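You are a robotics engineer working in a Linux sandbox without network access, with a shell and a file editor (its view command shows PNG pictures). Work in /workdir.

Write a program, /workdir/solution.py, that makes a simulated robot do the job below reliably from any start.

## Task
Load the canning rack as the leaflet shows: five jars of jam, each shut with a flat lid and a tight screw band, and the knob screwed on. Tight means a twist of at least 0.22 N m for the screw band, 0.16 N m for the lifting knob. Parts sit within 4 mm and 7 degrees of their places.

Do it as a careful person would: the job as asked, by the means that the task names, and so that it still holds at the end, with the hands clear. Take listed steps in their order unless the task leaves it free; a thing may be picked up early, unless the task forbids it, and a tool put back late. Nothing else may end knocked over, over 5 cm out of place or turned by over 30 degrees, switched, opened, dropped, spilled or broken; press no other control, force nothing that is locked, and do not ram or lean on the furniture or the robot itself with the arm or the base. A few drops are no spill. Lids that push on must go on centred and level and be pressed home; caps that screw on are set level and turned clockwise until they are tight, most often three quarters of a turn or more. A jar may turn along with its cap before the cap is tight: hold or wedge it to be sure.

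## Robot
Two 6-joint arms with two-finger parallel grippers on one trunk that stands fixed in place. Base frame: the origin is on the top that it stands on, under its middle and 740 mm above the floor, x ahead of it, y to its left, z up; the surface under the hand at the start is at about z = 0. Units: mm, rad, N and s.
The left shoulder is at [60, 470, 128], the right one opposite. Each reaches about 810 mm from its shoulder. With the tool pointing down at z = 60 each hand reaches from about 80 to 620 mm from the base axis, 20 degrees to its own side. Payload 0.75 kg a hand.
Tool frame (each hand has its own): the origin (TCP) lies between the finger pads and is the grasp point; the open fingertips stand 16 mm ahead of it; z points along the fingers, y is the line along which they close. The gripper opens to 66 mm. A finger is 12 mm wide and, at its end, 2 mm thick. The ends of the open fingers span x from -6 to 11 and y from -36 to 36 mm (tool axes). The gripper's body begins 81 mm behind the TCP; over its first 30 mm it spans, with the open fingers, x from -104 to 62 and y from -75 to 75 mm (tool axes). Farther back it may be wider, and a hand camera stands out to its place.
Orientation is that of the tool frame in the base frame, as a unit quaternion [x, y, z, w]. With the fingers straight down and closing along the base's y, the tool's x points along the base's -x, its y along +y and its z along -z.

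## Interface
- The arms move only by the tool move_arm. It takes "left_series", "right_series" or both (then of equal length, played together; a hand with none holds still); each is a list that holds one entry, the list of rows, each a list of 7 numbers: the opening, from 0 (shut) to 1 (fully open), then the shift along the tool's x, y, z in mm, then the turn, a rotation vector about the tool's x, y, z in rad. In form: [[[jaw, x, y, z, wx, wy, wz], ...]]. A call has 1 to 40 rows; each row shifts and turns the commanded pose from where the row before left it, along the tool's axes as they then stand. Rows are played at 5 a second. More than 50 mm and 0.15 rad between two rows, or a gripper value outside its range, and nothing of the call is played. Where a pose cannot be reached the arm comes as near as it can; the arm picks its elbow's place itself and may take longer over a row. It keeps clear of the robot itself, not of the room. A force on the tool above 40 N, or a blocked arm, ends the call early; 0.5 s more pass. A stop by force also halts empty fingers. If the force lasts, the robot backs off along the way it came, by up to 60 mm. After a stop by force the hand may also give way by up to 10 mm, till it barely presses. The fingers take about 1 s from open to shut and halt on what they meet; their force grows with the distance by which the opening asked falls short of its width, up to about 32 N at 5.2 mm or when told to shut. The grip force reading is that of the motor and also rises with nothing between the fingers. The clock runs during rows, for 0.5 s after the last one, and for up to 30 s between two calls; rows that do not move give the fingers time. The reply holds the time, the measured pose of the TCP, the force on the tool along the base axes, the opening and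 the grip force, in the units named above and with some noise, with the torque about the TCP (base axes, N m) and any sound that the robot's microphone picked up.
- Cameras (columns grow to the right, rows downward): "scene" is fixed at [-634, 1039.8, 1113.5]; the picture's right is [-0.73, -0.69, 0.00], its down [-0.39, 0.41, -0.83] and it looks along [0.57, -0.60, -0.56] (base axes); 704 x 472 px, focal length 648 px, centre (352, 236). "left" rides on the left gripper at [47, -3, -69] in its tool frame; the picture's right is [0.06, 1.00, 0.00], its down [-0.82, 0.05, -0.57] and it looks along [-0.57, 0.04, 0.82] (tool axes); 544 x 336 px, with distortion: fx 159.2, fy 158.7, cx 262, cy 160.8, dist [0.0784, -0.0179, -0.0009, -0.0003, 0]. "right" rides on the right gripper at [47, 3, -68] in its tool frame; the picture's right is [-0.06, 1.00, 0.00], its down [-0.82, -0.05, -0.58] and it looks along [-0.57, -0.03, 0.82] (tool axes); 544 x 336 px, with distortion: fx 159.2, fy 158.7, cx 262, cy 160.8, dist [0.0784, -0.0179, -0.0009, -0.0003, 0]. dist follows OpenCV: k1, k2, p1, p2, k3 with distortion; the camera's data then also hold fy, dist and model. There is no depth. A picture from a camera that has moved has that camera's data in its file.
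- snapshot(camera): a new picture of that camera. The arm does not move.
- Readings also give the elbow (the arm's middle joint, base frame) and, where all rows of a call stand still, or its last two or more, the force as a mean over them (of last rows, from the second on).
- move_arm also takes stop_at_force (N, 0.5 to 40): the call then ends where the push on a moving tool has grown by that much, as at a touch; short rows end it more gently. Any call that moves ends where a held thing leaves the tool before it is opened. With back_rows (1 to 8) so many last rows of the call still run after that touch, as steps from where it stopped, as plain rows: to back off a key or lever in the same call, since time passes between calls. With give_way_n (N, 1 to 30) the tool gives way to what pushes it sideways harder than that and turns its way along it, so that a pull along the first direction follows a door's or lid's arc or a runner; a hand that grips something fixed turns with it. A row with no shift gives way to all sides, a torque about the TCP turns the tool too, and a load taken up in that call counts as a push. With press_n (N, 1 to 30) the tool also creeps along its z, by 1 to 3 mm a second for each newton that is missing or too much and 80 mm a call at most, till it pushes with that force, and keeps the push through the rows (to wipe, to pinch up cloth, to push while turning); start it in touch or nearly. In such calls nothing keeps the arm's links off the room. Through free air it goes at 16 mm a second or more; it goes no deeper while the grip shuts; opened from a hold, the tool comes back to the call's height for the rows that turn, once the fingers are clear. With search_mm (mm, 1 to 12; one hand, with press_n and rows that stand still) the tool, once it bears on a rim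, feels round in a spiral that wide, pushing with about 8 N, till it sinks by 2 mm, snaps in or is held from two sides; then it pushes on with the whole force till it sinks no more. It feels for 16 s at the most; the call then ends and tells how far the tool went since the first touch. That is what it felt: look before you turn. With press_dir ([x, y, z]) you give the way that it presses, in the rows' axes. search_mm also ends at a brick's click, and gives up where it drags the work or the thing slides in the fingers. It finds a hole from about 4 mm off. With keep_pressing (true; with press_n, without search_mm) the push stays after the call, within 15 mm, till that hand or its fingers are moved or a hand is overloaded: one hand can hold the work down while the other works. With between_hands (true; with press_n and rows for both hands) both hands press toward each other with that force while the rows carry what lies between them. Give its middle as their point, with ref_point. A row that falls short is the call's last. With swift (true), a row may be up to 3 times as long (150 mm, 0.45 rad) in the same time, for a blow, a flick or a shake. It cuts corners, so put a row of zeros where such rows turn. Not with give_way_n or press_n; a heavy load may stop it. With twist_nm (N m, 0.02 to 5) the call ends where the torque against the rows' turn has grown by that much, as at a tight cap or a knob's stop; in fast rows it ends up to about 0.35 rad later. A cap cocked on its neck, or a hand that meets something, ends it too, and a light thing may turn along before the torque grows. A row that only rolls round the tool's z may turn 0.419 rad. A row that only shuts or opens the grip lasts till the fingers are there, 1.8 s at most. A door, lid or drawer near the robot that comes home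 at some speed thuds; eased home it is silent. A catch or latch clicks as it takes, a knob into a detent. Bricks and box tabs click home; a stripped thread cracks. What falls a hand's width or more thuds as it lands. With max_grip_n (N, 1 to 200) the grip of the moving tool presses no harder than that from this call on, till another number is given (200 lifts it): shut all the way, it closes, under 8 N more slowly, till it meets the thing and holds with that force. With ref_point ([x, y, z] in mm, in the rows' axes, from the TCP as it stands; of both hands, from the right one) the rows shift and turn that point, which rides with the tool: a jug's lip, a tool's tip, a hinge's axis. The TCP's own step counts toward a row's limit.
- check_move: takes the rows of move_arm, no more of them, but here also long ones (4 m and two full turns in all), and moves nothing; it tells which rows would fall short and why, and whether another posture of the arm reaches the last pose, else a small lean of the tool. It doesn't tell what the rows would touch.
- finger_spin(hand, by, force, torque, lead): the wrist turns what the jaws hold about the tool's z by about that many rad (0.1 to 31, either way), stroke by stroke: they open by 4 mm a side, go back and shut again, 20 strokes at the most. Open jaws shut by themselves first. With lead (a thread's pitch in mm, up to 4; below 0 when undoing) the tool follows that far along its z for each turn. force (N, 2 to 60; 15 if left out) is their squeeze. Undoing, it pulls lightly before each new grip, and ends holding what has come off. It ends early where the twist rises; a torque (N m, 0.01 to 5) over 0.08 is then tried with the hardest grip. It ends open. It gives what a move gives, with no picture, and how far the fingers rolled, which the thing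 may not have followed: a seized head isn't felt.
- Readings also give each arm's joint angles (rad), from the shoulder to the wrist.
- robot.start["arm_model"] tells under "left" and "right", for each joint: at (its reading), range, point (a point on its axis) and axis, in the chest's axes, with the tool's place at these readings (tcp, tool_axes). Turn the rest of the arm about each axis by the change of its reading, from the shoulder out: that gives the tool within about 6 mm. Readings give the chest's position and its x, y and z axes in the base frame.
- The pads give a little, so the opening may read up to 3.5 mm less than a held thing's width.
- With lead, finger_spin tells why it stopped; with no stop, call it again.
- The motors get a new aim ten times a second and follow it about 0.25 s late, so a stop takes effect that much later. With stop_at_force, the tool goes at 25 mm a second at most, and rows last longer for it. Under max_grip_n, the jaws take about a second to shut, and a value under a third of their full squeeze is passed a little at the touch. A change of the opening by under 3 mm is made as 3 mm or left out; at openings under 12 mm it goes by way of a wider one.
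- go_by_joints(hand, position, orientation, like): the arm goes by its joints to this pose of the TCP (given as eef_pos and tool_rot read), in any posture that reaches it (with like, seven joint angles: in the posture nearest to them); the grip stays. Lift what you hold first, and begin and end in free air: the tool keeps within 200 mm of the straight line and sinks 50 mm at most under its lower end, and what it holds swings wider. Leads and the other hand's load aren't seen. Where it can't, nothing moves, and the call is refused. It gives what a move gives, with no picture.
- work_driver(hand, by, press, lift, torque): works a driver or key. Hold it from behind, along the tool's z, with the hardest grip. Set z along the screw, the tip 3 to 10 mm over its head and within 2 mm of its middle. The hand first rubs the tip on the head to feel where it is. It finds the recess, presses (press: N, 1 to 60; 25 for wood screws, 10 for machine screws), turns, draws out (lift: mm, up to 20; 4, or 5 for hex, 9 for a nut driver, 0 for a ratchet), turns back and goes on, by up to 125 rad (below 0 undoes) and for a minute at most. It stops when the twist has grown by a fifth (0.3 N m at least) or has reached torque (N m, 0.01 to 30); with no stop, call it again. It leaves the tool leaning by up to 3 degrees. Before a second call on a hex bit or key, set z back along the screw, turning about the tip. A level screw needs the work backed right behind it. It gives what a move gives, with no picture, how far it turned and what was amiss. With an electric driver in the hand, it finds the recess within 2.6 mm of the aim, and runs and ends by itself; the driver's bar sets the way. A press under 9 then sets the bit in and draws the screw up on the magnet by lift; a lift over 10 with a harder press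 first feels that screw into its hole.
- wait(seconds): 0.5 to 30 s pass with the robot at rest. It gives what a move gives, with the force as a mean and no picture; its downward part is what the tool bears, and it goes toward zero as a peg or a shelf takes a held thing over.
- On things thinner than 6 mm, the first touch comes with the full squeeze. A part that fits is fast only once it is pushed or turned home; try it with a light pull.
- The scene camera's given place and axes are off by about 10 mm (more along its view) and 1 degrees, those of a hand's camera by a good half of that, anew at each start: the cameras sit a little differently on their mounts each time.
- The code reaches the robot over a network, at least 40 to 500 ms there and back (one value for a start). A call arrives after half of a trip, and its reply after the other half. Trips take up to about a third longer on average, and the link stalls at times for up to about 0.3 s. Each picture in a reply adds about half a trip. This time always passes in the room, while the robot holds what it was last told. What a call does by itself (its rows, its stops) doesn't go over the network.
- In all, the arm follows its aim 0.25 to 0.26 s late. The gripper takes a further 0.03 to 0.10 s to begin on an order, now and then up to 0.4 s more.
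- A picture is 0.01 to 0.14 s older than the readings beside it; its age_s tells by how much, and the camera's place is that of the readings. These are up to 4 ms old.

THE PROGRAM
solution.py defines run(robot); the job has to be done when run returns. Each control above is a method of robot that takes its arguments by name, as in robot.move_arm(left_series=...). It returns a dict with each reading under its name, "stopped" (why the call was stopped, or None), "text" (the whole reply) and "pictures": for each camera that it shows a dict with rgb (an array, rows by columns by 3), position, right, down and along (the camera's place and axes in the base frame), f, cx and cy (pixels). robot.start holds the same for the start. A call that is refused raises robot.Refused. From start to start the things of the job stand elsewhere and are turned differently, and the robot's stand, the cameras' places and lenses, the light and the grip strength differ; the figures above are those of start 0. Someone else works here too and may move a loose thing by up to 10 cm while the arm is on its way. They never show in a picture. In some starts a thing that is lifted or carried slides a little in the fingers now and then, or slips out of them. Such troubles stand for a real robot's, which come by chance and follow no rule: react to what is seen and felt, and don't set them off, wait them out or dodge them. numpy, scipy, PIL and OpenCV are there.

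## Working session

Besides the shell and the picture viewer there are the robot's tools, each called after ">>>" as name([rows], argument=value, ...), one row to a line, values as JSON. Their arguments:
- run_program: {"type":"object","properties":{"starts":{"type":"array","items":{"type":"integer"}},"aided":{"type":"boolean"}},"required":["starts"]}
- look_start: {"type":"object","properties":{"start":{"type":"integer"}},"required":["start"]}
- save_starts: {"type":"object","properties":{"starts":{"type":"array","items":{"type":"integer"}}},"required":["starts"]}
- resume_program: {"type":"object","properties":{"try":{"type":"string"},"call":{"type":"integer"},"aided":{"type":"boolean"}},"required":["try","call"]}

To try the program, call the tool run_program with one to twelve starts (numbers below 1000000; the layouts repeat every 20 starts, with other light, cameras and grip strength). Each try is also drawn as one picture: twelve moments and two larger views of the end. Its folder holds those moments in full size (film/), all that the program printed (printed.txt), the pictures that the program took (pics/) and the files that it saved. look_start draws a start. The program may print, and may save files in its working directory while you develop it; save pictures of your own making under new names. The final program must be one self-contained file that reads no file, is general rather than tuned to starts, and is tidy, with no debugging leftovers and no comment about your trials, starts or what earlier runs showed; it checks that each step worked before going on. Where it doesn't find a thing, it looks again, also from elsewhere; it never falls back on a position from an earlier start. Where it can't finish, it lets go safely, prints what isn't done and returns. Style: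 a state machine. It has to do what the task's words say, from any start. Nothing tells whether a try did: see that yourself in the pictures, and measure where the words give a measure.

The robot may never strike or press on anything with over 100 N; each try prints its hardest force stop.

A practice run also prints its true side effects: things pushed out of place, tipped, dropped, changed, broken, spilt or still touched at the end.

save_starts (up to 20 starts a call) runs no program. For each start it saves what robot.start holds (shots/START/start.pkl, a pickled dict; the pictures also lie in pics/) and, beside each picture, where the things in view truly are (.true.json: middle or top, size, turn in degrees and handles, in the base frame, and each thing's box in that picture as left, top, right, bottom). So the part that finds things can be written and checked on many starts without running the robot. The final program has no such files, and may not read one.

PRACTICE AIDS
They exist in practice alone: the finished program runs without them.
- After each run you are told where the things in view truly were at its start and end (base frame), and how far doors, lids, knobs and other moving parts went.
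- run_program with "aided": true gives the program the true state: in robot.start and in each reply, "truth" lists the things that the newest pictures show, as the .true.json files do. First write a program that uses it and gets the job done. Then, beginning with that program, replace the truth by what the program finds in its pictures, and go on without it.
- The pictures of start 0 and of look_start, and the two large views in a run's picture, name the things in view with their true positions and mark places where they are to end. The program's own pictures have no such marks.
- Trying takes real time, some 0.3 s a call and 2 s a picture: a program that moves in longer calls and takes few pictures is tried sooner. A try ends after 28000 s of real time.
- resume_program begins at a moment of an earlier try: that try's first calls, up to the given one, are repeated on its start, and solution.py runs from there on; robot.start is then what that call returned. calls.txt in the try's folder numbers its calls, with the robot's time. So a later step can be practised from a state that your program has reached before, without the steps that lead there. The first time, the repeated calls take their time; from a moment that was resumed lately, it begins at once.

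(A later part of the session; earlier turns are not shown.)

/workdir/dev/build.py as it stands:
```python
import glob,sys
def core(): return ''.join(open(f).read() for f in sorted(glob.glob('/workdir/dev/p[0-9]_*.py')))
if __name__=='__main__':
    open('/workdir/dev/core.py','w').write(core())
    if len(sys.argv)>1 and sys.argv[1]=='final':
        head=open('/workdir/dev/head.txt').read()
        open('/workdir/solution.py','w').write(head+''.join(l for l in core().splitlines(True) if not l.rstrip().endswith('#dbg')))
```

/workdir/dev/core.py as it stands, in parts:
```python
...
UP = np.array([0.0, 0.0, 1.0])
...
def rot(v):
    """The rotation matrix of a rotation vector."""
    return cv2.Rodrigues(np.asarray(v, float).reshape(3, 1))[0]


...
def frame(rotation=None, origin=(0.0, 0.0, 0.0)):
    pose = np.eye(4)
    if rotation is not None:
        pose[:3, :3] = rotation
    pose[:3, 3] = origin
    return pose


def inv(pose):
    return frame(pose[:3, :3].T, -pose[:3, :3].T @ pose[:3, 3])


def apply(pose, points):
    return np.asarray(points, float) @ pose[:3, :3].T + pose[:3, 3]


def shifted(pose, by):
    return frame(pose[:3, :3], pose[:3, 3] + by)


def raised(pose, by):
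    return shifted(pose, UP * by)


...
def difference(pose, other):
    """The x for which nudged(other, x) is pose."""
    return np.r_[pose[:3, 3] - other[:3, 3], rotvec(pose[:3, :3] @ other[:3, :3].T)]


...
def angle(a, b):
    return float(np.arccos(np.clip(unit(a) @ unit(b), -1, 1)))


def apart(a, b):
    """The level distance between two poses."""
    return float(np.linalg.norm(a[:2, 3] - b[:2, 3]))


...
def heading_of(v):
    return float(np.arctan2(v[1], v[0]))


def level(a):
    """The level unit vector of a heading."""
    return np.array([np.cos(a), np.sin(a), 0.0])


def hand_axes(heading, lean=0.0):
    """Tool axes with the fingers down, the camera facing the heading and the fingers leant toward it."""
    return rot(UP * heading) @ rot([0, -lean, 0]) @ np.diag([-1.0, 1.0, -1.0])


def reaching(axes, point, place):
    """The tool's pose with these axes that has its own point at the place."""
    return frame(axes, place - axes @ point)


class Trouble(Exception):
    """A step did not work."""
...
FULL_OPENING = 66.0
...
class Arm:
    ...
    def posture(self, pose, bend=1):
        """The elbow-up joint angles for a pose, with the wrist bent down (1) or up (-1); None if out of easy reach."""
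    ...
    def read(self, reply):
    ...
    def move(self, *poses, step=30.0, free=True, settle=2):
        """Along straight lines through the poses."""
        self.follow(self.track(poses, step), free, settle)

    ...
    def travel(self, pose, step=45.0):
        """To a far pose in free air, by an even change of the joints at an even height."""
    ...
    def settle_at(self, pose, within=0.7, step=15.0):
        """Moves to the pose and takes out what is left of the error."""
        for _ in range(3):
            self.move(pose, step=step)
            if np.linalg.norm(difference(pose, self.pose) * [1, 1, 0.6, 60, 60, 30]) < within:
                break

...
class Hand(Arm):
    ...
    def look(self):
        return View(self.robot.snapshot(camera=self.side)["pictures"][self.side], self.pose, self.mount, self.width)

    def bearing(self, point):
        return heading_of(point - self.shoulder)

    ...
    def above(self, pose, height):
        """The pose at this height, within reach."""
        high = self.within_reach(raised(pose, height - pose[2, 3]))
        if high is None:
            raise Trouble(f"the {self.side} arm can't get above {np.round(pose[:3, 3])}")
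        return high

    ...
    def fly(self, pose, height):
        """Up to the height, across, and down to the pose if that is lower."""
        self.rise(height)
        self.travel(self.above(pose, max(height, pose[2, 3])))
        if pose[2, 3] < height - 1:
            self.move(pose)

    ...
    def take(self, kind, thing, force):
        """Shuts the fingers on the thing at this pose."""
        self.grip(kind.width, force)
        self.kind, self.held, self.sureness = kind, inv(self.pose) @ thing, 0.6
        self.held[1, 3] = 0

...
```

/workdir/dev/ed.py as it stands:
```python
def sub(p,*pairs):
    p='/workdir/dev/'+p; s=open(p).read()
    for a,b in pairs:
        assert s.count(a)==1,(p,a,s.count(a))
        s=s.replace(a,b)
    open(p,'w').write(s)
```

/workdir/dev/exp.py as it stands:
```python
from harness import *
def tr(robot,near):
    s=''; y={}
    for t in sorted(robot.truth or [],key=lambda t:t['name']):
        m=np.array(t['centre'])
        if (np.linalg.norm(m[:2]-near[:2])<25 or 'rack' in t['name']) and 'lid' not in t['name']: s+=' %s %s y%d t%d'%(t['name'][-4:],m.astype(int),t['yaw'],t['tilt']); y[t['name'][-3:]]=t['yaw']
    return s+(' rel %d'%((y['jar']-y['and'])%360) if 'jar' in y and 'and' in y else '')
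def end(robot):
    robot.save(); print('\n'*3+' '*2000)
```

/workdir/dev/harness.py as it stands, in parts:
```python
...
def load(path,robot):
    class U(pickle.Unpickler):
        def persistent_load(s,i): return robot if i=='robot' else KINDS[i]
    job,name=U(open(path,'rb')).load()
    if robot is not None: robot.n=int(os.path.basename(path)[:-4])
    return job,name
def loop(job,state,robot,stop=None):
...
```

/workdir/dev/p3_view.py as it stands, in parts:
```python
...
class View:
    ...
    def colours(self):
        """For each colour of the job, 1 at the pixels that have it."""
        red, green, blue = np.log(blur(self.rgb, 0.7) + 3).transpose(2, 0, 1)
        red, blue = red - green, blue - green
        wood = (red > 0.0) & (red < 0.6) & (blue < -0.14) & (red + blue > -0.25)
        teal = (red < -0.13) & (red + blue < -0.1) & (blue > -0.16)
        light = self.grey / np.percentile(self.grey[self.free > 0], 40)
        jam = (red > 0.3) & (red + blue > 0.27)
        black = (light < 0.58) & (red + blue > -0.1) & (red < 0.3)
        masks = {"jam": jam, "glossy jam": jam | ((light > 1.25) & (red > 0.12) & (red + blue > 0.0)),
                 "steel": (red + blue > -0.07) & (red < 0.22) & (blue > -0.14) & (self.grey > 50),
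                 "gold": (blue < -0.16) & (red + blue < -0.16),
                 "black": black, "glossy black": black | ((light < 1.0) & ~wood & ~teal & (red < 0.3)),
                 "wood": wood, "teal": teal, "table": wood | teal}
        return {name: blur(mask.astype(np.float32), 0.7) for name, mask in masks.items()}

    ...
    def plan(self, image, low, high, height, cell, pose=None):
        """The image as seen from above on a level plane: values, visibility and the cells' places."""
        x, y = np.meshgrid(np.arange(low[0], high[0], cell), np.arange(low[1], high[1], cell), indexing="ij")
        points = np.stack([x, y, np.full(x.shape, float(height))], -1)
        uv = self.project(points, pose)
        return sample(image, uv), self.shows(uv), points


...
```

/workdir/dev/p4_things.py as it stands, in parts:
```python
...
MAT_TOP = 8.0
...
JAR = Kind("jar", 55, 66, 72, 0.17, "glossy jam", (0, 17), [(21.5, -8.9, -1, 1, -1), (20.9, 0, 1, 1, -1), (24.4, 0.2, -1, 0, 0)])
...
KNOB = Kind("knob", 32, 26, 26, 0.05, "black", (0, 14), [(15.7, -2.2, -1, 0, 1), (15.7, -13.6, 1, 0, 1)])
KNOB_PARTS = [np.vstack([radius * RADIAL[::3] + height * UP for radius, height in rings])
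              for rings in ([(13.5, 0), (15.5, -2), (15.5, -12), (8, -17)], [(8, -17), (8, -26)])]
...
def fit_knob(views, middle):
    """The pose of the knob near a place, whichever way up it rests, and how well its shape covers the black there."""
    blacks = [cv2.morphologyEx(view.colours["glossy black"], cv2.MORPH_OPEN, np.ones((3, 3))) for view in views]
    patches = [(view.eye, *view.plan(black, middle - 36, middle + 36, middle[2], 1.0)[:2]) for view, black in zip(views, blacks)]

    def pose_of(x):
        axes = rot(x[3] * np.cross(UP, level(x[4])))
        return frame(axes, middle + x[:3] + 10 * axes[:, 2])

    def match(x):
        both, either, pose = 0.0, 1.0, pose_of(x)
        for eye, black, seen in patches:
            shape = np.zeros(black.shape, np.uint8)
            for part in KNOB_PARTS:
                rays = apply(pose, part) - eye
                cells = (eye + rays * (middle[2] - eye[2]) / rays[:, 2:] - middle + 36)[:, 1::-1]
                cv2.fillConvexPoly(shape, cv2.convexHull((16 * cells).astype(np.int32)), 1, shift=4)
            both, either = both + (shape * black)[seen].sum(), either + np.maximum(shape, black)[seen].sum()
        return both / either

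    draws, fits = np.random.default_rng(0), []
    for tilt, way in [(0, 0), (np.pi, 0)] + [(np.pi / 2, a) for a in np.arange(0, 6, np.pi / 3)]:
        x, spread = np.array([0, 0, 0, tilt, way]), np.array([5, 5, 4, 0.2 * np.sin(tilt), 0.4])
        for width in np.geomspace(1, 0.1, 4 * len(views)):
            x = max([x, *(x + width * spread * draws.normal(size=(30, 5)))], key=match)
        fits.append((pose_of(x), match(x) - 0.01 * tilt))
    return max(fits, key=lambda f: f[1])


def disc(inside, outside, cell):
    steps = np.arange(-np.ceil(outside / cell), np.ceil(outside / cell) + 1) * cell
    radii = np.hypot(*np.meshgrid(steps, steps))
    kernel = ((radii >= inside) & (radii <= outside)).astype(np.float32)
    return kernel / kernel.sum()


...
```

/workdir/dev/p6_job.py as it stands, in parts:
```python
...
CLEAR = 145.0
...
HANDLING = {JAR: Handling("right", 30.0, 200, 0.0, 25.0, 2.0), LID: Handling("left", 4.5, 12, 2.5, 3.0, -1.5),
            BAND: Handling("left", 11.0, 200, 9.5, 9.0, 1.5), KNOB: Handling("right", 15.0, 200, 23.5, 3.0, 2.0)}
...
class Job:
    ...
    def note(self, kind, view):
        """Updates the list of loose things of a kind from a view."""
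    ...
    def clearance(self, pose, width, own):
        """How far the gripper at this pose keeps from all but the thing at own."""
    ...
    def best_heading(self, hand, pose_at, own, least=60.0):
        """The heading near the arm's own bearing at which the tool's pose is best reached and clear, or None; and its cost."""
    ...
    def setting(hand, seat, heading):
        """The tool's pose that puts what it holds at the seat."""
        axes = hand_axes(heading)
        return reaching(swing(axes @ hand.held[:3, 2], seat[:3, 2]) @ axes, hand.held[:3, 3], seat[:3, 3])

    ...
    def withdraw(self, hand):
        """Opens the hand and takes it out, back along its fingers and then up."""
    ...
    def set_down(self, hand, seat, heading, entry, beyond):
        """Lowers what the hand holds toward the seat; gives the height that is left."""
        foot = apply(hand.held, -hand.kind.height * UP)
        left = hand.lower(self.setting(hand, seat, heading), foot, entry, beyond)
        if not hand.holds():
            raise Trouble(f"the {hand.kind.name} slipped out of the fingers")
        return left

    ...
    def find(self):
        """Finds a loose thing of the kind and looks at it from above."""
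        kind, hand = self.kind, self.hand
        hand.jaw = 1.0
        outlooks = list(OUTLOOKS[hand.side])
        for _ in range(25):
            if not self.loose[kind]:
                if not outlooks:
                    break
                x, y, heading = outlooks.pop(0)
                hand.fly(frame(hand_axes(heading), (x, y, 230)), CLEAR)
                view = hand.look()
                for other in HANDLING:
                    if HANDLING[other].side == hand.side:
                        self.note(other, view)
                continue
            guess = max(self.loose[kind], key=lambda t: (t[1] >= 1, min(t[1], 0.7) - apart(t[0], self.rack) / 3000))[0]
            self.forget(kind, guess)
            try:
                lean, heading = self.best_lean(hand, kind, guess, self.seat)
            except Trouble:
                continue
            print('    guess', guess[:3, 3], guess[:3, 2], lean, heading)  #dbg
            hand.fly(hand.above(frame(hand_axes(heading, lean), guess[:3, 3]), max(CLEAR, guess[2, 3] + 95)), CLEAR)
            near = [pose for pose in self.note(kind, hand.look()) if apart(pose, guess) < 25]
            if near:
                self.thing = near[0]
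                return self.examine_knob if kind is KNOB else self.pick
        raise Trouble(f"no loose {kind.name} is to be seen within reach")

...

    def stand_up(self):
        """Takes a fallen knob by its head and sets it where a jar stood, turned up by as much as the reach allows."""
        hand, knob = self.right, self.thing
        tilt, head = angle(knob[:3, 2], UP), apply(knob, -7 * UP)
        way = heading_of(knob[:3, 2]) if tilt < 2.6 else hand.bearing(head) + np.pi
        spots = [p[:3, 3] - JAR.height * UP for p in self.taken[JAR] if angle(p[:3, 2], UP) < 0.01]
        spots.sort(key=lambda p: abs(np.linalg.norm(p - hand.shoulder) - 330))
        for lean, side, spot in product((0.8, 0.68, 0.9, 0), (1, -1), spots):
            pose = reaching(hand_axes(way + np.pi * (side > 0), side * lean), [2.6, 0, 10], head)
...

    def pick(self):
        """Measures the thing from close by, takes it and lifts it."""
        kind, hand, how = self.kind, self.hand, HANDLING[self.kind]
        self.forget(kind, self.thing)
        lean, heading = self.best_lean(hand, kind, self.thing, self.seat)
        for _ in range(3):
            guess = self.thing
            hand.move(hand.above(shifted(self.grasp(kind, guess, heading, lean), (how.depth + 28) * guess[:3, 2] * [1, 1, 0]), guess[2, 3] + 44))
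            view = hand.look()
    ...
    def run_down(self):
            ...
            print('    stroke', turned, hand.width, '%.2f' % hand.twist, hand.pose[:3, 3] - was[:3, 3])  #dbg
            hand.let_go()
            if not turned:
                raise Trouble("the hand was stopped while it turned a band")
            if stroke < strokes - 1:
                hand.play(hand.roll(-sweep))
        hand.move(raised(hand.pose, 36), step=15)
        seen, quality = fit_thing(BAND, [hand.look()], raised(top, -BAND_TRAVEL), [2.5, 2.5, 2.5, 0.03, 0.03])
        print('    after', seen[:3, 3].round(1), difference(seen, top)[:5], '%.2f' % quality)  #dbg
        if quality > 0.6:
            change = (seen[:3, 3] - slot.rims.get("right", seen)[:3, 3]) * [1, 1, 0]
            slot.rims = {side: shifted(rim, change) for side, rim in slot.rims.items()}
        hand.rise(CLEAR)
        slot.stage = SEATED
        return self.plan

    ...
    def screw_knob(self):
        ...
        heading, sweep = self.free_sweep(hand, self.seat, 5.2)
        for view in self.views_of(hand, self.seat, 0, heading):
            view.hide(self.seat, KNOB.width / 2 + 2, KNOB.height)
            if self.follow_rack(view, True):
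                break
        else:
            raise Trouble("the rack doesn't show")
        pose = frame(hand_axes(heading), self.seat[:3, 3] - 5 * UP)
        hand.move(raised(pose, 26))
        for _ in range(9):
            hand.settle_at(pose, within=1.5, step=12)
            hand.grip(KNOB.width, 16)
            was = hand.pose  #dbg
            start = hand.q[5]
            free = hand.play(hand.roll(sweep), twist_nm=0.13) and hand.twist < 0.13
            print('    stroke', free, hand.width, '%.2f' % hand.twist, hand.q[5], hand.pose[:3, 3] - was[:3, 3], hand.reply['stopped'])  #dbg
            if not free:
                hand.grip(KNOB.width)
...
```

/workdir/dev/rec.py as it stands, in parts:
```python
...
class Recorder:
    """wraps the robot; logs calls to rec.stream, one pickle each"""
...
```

View /workdir/v/a.png

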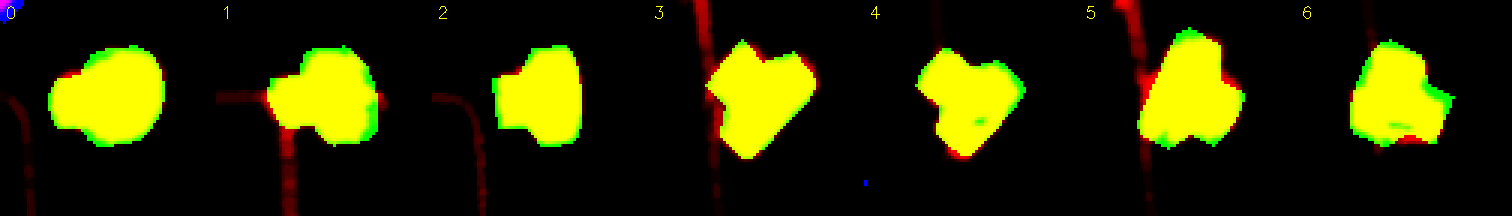

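```bash
cd /workdir; python3 - <<'E'
import sys; sys.path.insert(0,'/workdir/dev')
from ed import sub
sub('p3_view.py',("((light > 1.25) & (red > 0.12) & (red + blue > 0.0))","((light > 1.2) & (red > 0.15) & (red + blue > 0.09))"))
sub('p4_things.py',
("""    blacks = [cv2.morphologyEx(view.colours["glossy black"], cv2.MORPH_OPEN, np.ones((3, 3))) for view in views]
    patches = [(view.eye, *view.plan(black, middle - 36, middle + 36, middle[2], 1.0)[:2]) for view, black in zip(views, blacks)]
""","""    patches = []
    for view in views:
        black, seen, _ = view.plan(view.colours["glossy black"], middle - 36, middle + 36, middle[2], 1.0)
        patches.append((view.eye, ndimage.binary_opening(black > 0.3, disc(0, 3.2, 1.0) > 0), seen))
"""),
("both, either = both + (shape * black)[seen].sum(), either + np.maximum(shape, black)[seen].sum()","both, either = both + np.count_nonzero(shape & black & seen), either + np.count_nonzero((shape | black) & seen)"),
("np.arange(0, 6, np.pi / 3)]:","np.arange(0, 6, np.pi / 4)]:"),
("np.geomspace(1, 0.1, 4 * len(views))","np.geomspace(1, 0.1, 4 if len(views) == 1 else 24)"),
("""def disc(inside""",'''def resting_knob(place, tilt, way):
    """The pose of the knob at rest on a place, with its top tilted toward a heading."""
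    axes = rot(tilt * np.cross(UP, level(way)))
    return frame(axes, place - (np.vstack(KNOB_PARTS) @ axes[2]).min() * UP)


def disc(inside'''))
s=open('/workdir/dev/p6_job.py').read()
i=s.index('    def stand_up(self):'); j=s.index('    def pick(self):')
s=s[:i]+'''    def knob_grasp(self, knob, leans):
        """The roomiest of the tool's poses that take a fallen knob by its head, leaning toward its stem; and the room."""
        hand, head, best = self.right, apply(knob, -7 * UP), (None, 0.0)
        way = heading_of(knob[:3, 2]) if knob[2, 2] > -0.85 else hand.bearing(head) + np.pi / 2
        for lean, side in product(leans, (1, -1)):
            pose = reaching(hand_axes(way + np.pi * (side > 0), side * lean), [2.6, 0, 10], head)
            postures = [hand.posture(p) for p in (pose, shifted(pose, -35 * pose[:3, 2]))]
            if all(q is not None and q[4] > 0.3 for q in postures):
                best = max(best, (pose, self.clearance(pose, FULL_OPENING, knob)), key=lambda b: b[1])
        return best

    def stand_up(self):
        """Turns a fallen knob a quarter turn up, on the jars' mat; where the hand has no room to lean, it lays it there first."""
        hand, knob = self.right, self.thing
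        spot = np.r_[np.mean([pose[:2, 3] for pose in self.taken[JAR]], 0), MAT_TOP]
        tilt, pose = angle(knob[:3, 2], UP), self.knob_grasp(knob, (0.72, 0.8))[0]
        if pose is None:
            pose = self.knob_grasp(knob, (0,))[0]
        else:
            tilt = 0 if tilt < 2.2 else np.pi / 2
        if pose is None:
            raise Trouble("the fallen knob can't be reached")
        seats = [resting_knob(spot, tilt, way) for way in np.arange(0, 6, 0.5)]
        seat = max(seats, key=lambda s: self.knob_grasp(s, (0.8,))[1]) if tilt else seats[0]
        hand.held = inv(pose) @ knob
        heading = self.best_heading(hand, lambda a: self.setting(hand, seat, a), seat)[0]
        print('    stand', tilt, pose[:3, 2], seat[:3, 2], spot, heading)  #dbg
        if heading is None:
            raise Trouble("there is no room to set the knob down")
        back = shifted(pose, -35 * pose[:3, 2])
        hand.fly(back, CLEAR)
        hand.settle_at(pose, within=1.5, step=10)
        hand.take(KNOB, knob, HANDLING[KNOB].grip)
        hand.fly(raised(self.setting(hand, seat, heading), 25), CLEAR)
        self.set_down(hand, seat, heading, 4, 2)
        self.withdraw(hand)
        self.loose[KNOB] = [(frame(origin=spot + 18 * UP), 1.0)]
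        return self.find

'''+s[j:]
open('/workdir/dev/p6_job.py','w').write(s)
sub('p6_job.py',
("        hand.move(raised(pose, 26))\n","        hand.travel(raised(pose, 40))\n"),
("""            hand.fly(hand.above(frame(hand_axes(heading, lean), guess[:3, 3]), max(CLEAR, guess[2, 3] + 95)), CLEAR)
            near = [pose for pose in self.note(kind, hand.look()) if apart(pose, guess) < 25]
            if near:
                self.thing = near[0]
                return self.examine_knob if kind is KNOB else self.pick
""","""            for turn in (0, 0.8):
                hand.fly(hand.above(frame(hand_axes(heading + turn, lean), guess[:3, 3]), max(CLEAR, guess[2, 3] + 95)), CLEAR)
                near = [pose for pose in self.note(kind, hand.look()) if apart(pose, guess) < 25]
                if near:
                    self.thing = near[0]
                    return self.examine_knob if kind is KNOB else self.pick
"""),
("""        print('    after', seen[:3, 3].round(1), difference(seen, top)[:5], '%.2f' % quality)  #dbg
""","""        print('    after', seen[:3, 3].round(1), difference(seen, top)[:5], '%.2f' % quality)  #dbg
"""))
E
python3 dev/build.py; python3 dev/t1.py | head -12
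```

```text
298 [ 505.14 -400.73   16.08] [ 0.06 -0.99 -0.16] 0.88 1.3s [([510.0, -401.0, 16.0], 98)]
324 [ 293.99 -233.18   22.51] [-0.57 -0.74 -0.36] 0.88 0.9s [([296.0, -234.0, 24.0], 98)]
349 [ 293.28 -236.23   22.84] [-0.7  -0.68 -0.22] 0.89 0.9s [([296.0, -236.0, 24.0], 98)]
375 [ 298.98 -241.69   23.6 ] [-0.76 -0.61 -0.24] 0.89 0.9s [([302.0, -242.0, 24.0], 98)]
396 [ 295.96 -236.41   21.34] [-0.68 -0.69 -0.26] 0.87 0.9s [([298.0, -237.0, 24.0], 98)]
413 [ 295.1  -236.7    24.45] [-0.91 -0.27 -0.33] 0.85 0.9s [([298.0, -237.0, 24.0], 98)]
431 [ 293.72 -234.81   23.86] [-0.99  0.07 -0.12] 0.85 0.9s [([297.0, -234.0, 24.0], 98)]
443 [ 294.32 -234.91   23.13] [-0.99 -0.   -0.17] 0.84 0.9s [([297.0, -234.0, 24.0], 98)]
236 [ 454.37 -290.23   21.97] [0. 0. 1.] 0.89 1.2s []
[(array([ 186.45, -366.76,   71.2 ]), array([-0.23,  0.  ,  0.97]), 0.9489795918367347)]
[(array([ 192.79, -368.68,   73.17]), array([ 0.54, -0.22,  0.81]), 0.8387096774193549), (array([270.82, -78.67,  76.5 ]), array([ 0.03, -0.01,  1.  ]), 0.7111111111111111)]
302 0.8 1 [-0.18  0.62  1.57  0.79  1.32 -2.2 ] -10.816824615421638 6.659855488530351
```

```bash
cd /workdir; python3 - <<'E'
import sys; sys.path.insert(0,'/workdir/dev')
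from ed import sub
sub('p4_things.py',
("""    for tilt, way in [(0, 0), (np.pi, 0)] + [(np.pi / 2, a) for a in np.arange(0, 6, np.pi / 4)]:
        x, spread = np.array([0, 0, 0, tilt, way]), np.array([5, 5, 4, 0.2 * np.sin(tilt), 0.4])
""","""    for tilt, way in [(0, 0), (np.pi, 0), *product((1.1, LYING), np.arange(0, 6, np.pi / 4))]:
        x, spread = np.array([0, 0, 0, tilt, way]), np.array([5, 5, 4, 0, 0.4])
"""),
("KNOB_PARTS = [","LYING = 1.71  # the tilt of a knob that rests on the rim of its head\nKNOB_PARTS = ["))
s=open('/workdir/dev/p6_job.py').read()
i=s.index('    def knob_grasp(self'); j=s.index('        back = shifted(pose, -35 * pose[:3, 2])\n        hand.fly(back')
s=s[:i]+'''    def knob_grasps(self, knob, leans):
        """The tool's poses that take a fallen knob by its head, leaning toward its stem: (room, pose), the roomiest first."""
        hand, head, grasps = self.right, apply(knob, -7 * UP), []
        way = heading_of(knob[:3, 2]) if knob[2, 2] > -0.85 else hand.bearing(head) + np.pi / 2
        for lean, side in product(leans, (1, -1)):
            pose = reaching(hand_axes(way + np.pi * (side > 0), side * lean), [2.6, 0, 10], head)
            postures = [hand.posture(p) for p in (pose, shifted(pose, -35 * pose[:3, 2]))]
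            if all(q is not None and q[4] > 0.3 for q in postures):
                grasps.append((self.clearance(pose, FULL_OPENING, knob), pose))
        return sorted((g for g in grasps if g[0] > 0), key=lambda g: -g[0])

    def stand_up(self):
        """Turns a fallen knob a quarter turn up, on the jars' mat; where the hand has no room to lean, it lays it there first."""
        hand, knob = self.right, self.thing
        spot = np.r_[np.mean([pose[:2, 3] for pose in self.taken[JAR]], 0), MAT_TOP]
        tilt = angle(knob[:3, 2], UP)
        for leans, goal in (((0.72, 0.8, 0.9), 0 if tilt < 2.2 else LYING), ((0,), tilt)):
            seats = [resting_knob(spot, goal, way) for way in np.arange(0, 6, 0.5)]
            seat = max(seats, key=lambda s: sum(room for room, _ in self.knob_grasps(s, (0.8, 0.9))))
            for _, pose in self.knob_grasps(knob, leans):
                hand.held = inv(pose) @ knob
                heading = self.best_heading(hand, lambda a: self.setting(hand, seat, a), seat)[0]
                if heading is not None:
                    print('    stand', goal, pose[:3, 2], seat[:3, 2], spot, heading)  #dbg
                    return self.turn_knob(pose, seat, heading)
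        raise Trouble("the fallen knob can't be reached")

    def turn_knob(self, pose, seat, heading):
        hand, knob = self.right, self.thing
'''+s[j:]
open('/workdir/dev/p6_job.py','w').write(s)
sub('p6_job.py',("[(frame(origin=spot + 18 * UP), 1.0)]","[(frame(origin=[*seat[:2, 3], KNOB.top]), 1.0)]"))
E
python3 dev/build.py; cat > solution.py <<'E'
import sys,os; sys.path.insert(0,'/workdir/dev')
from exp import *
def run(robot):
    robot=Recorder(robot); job,name=load('/workdir/runs/020_start40/ck/296.pkl',robot)
    loop(job,getattr(job,name),robot); print('='*3000)
E
```

```text
(no output)
```

>>> resume_program(try="020_start40", call=296, aided=true)

```text
start 40: the program ran to its end; ended at 755 s after 137 calls; force stops 0; side effects: none; picture: runs/021_start40/film.png
truly, at the start (base frame, mm): canning rack middle [404.0, -63.0, 50.0], turned -89.0 degrees; canning jar middle [288.0, -244.0, 41.0], turned 36.0 degrees; flat lid middle [291.0, 107.0, 19.0], turned 90.0 degrees; canning jar middle [383.0, -258.0, 41.0], turned 93.0 degrees; flat lid middle [375.0, 107.0, 19.0], turned 90.0 degrees; canning jar middle [492.0, -277.0, 41.0], turned -81.0 degrees; flat lid middle [459.0, 107.0, 19.0], turned 90.0 degrees; canning jar middle [302.0, -349.0, 41.0], turned 93.0 degrees; flat lid middle [291.0, 189.0, 19.0], turned 90.0 degrees; canning jar middle [388.0, -344.0, 41.0], turned 93.0 degrees; flat lid middle [375.0, 189.0, 19.0], turned 90.0 degrees; screw band middle [326.0, 266.0, 16.0], turned 90.0 degrees; screw band middle [510.0, 205.0, 13.0], turned 21.0 degrees; screw band middle [451.0, 306.0, 16.0], turned -166.0 degrees; screw band middle [461.0, 402.0, 13.0], turned -116.0 degrees; screw band middle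 [304.0, 370.0, 16.0], turned -16.0 degrees
truly, at the end (base frame, mm): canning rack middle [210.0, -44.0, 50.0], turned -114.0 degrees; canning jar middle [257.0, 8.0, 39.0], turned 48.0 degrees; flat lid middle [291.0, 107.0, 19.0], turned 90.0 degrees; canning jar middle [274.0, -73.0, 39.0], turned 169.0 degrees; flat lid middle [375.0, 107.0, 19.0], turned 90.0 degrees; canning jar middle [204.0, -113.0, 39.0], turned -26.0 degrees; flat lid middle [459.0, 107.0, 19.0], turned 90.0 degrees; canning jar middle [175.0, 16.0, 39.0], turned -92.0 degrees; flat lid middle [291.0, 189.0, 19.0], turned 90.0 degrees; canning jar middle [142.0, -57.0, 39.0], turned 140.0 degrees; flat lid middle [375.0, 189.0, 19.0], turned 90.0 degrees; screw band middle [326.0, 266.0, 16.0], turned 90.0 degrees; screw band middle [510.0, 205.0, 13.0], turned 21.0 degrees; screw band middle [451.0, 306.0, 16.0], turned -166.0 degrees; screw band middle [461.0, 402.0, 13.0], turned -116.0 degrees; screw band middle [304.0, 370.0, 16.0], turned -16.0 degrees
===========================================================================================================================================================================================================================================================================================================================================================================================================================================================================================================================================================================================================================================================================================================================================================================================================================================================================================================================================================================================================================================================================================================================================================================================================================================================================================================================================================================================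========================================================================================================================================================================================================================================================================================================================================================================================================================================================================================================================================================================================================================================================================================================================================================================================================================================================================================================================================================================================================================================================================================================================================================================================================
```

```bash
cd /workdir; grep -v "inch\|====" runs/021_start40/printed.txt | cut -c1-200 | head -80
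```

```text
[296] examine_knob knob  t=441
    knob [ 506.65 -413.13   14.8 ] [ 0.12 -0.98 -0.14] 0.88 3
[302] stand_up knob  t=457
    stand 1.7099999999997197 [ 0.  0. -1.] [-0.41  0.9  -0.14] [ 368.88 -288.96    8.  ] -0.8699970123248663
      down -2.0 [ 0.89 -0.05 -0.4 ] [0.5, 0.9, 10.1]
[319] find knob  t=494
    guess [ 368.88 -288.96   26.  ] [0. 0. 1.] 0.0 2.530002987675137
[323] examine_knob knob  t=505
    knob [ 373.9  -286.46   23.28] [-0.34  0.93 -0.14] 0.83 3
[330] stand_up knob  t=526
    stand 0 [ 0.27 -0.73 -0.62] [0. 0. 1.] [ 368.88 -288.96    8.  ] 1.7300029876751362
      down -2.0 [-0.64 -0.82 -0.67] [-2.6, -4.1, 5.0]
[346] find knob  t=564
    guess [ 368.88 -288.96   26.  ] [0. 0. 1.] 0.0 2.530002987675137
[350] examine_knob knob  t=572
    knob [ 367.27 -291.5    34.37] [0. 0. 1.] 0.92 3
[357] pick knob  t=594
    near [ 367.  -291.5   32.4] [-0.05 -0.04  1.  ] 1.00 0.99 0.0
    at [ 0.4  -0.06  1.12] [ 0.   -0.01  0.  ]
    held [ 0.5 -0.1  1.2] [-0.03 -0.   -1.  ] 1.00 was [1.7 0.  1.6] [-0.01 -0.   -1.  ] 30.0
[368] place knob  t=609
    held [ 0.4 -0.4  2.2] [-0.02 -0.01 -1.  ] 0.83 was [ 0.5 -0.1  1.2] [-0.03 -0.   -1.  ] 29.6
    rack 51 68 [-0.39 -0.45  0.31  0.   -0.   -0.  ]
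      down -2.0 [-1.43 -0.41  2.27] [-3.1, -7.6, 4.8]
    thread -1.8661400152133751 [ 1.82 -4.84 -1.72] 0.040272310035708046 30.0
[381] plan knob  t=634
[381] screw_knob knob  t=634
    rack 0 71 [0. 0. 0. 0. 0. 0.]
    rack 0 64 [0. 0. 0. 0. 0. 0.]
    RACK MOVED [-1.43 -5.83  0.    0.    0.   -0.  ]
    stroke True 30.3 0.03 2.608646052310574 [ 0.39  0.24 -0.77] None
    stroke True 30.3 0.07 2.6078571290095427 [-0.93  1.06 -0.59] None
    stroke True 30.3 0.06 2.605921200144819 [ 0.68 -2.24 -0.54] None
    stroke True 30.3 0.04 2.608920085535503 [-0.25  0.94 -0.78] None
    stroke True 30.3 0.07 2.6158160774687103 [ 0.02 -0.74 -0.47] None
    stroke True 30.3 0.02 2.6060140779254457 [-1.52  0.33 -0.79] None
    stroke False 30.3 -0.31 2.2181184118809836 [ 0.22 -0.44 -0.54] stopped in row 13 (right hand): the torque grew by the amount asked; the commanded pose is now the measured one
      twist -0.22 -0.22
      twist -0.12 -0.12
      twist 0.07 0.07
      twist 0.12 0.12
      twist 0.31 0.31
    knob [206.4  -45.58 118.47] 0.68 True
[432] plan knob  t=752
[432] finish knob  t=752
Done: five jars are shut tight in the rack, and the knob is screwed on.
[433] end [5, 5, 5, 5, 5] 5
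```

```bash
cd /workdir; wc -l dev/p*.py; cat dev/build.py; cat dev/head.txt
```

```text
  111 dev/p1_base.py
  237 dev/p2_arm.py
  273 dev/p3_view.py
  192 dev/p4_things.py
  171 dev/p5_hand.py
  758 dev/p6_job.py
    7 dev/pics.py
 1749 total
import glob,sys
def core(): return ''.join(open(f).read() for f in sorted(glob.glob('/workdir/dev/p[0-9]_*.py')))
if __name__=='__main__':
    open('/workdir/dev/core.py','w').write(core())
    if len(sys.argv)>1 and sys.argv[1]=='final':
        head=open('/workdir/dev/head.txt').read()
        open('/workdir/solution.py','w').write(head+''.join(l for l in core().splitlines(True) if not l.rstrip().endswith('#dbg')))
"""Loads the canning rack: five jars, a flat lid and a tight screw band on each, and the lifting knob.

The hand cameras first give their own places on the hands and the errors of the joint readings. The right
hand then carries the empty rack to where both arms reach it. Each thing is found, measured from close by,
taken, measured again in the fingers, set in and checked by a picture. One hand holds each jar while the
other twists its band tight. Job is the state machine; a step that did not work is undone and tried anew.
"""
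```

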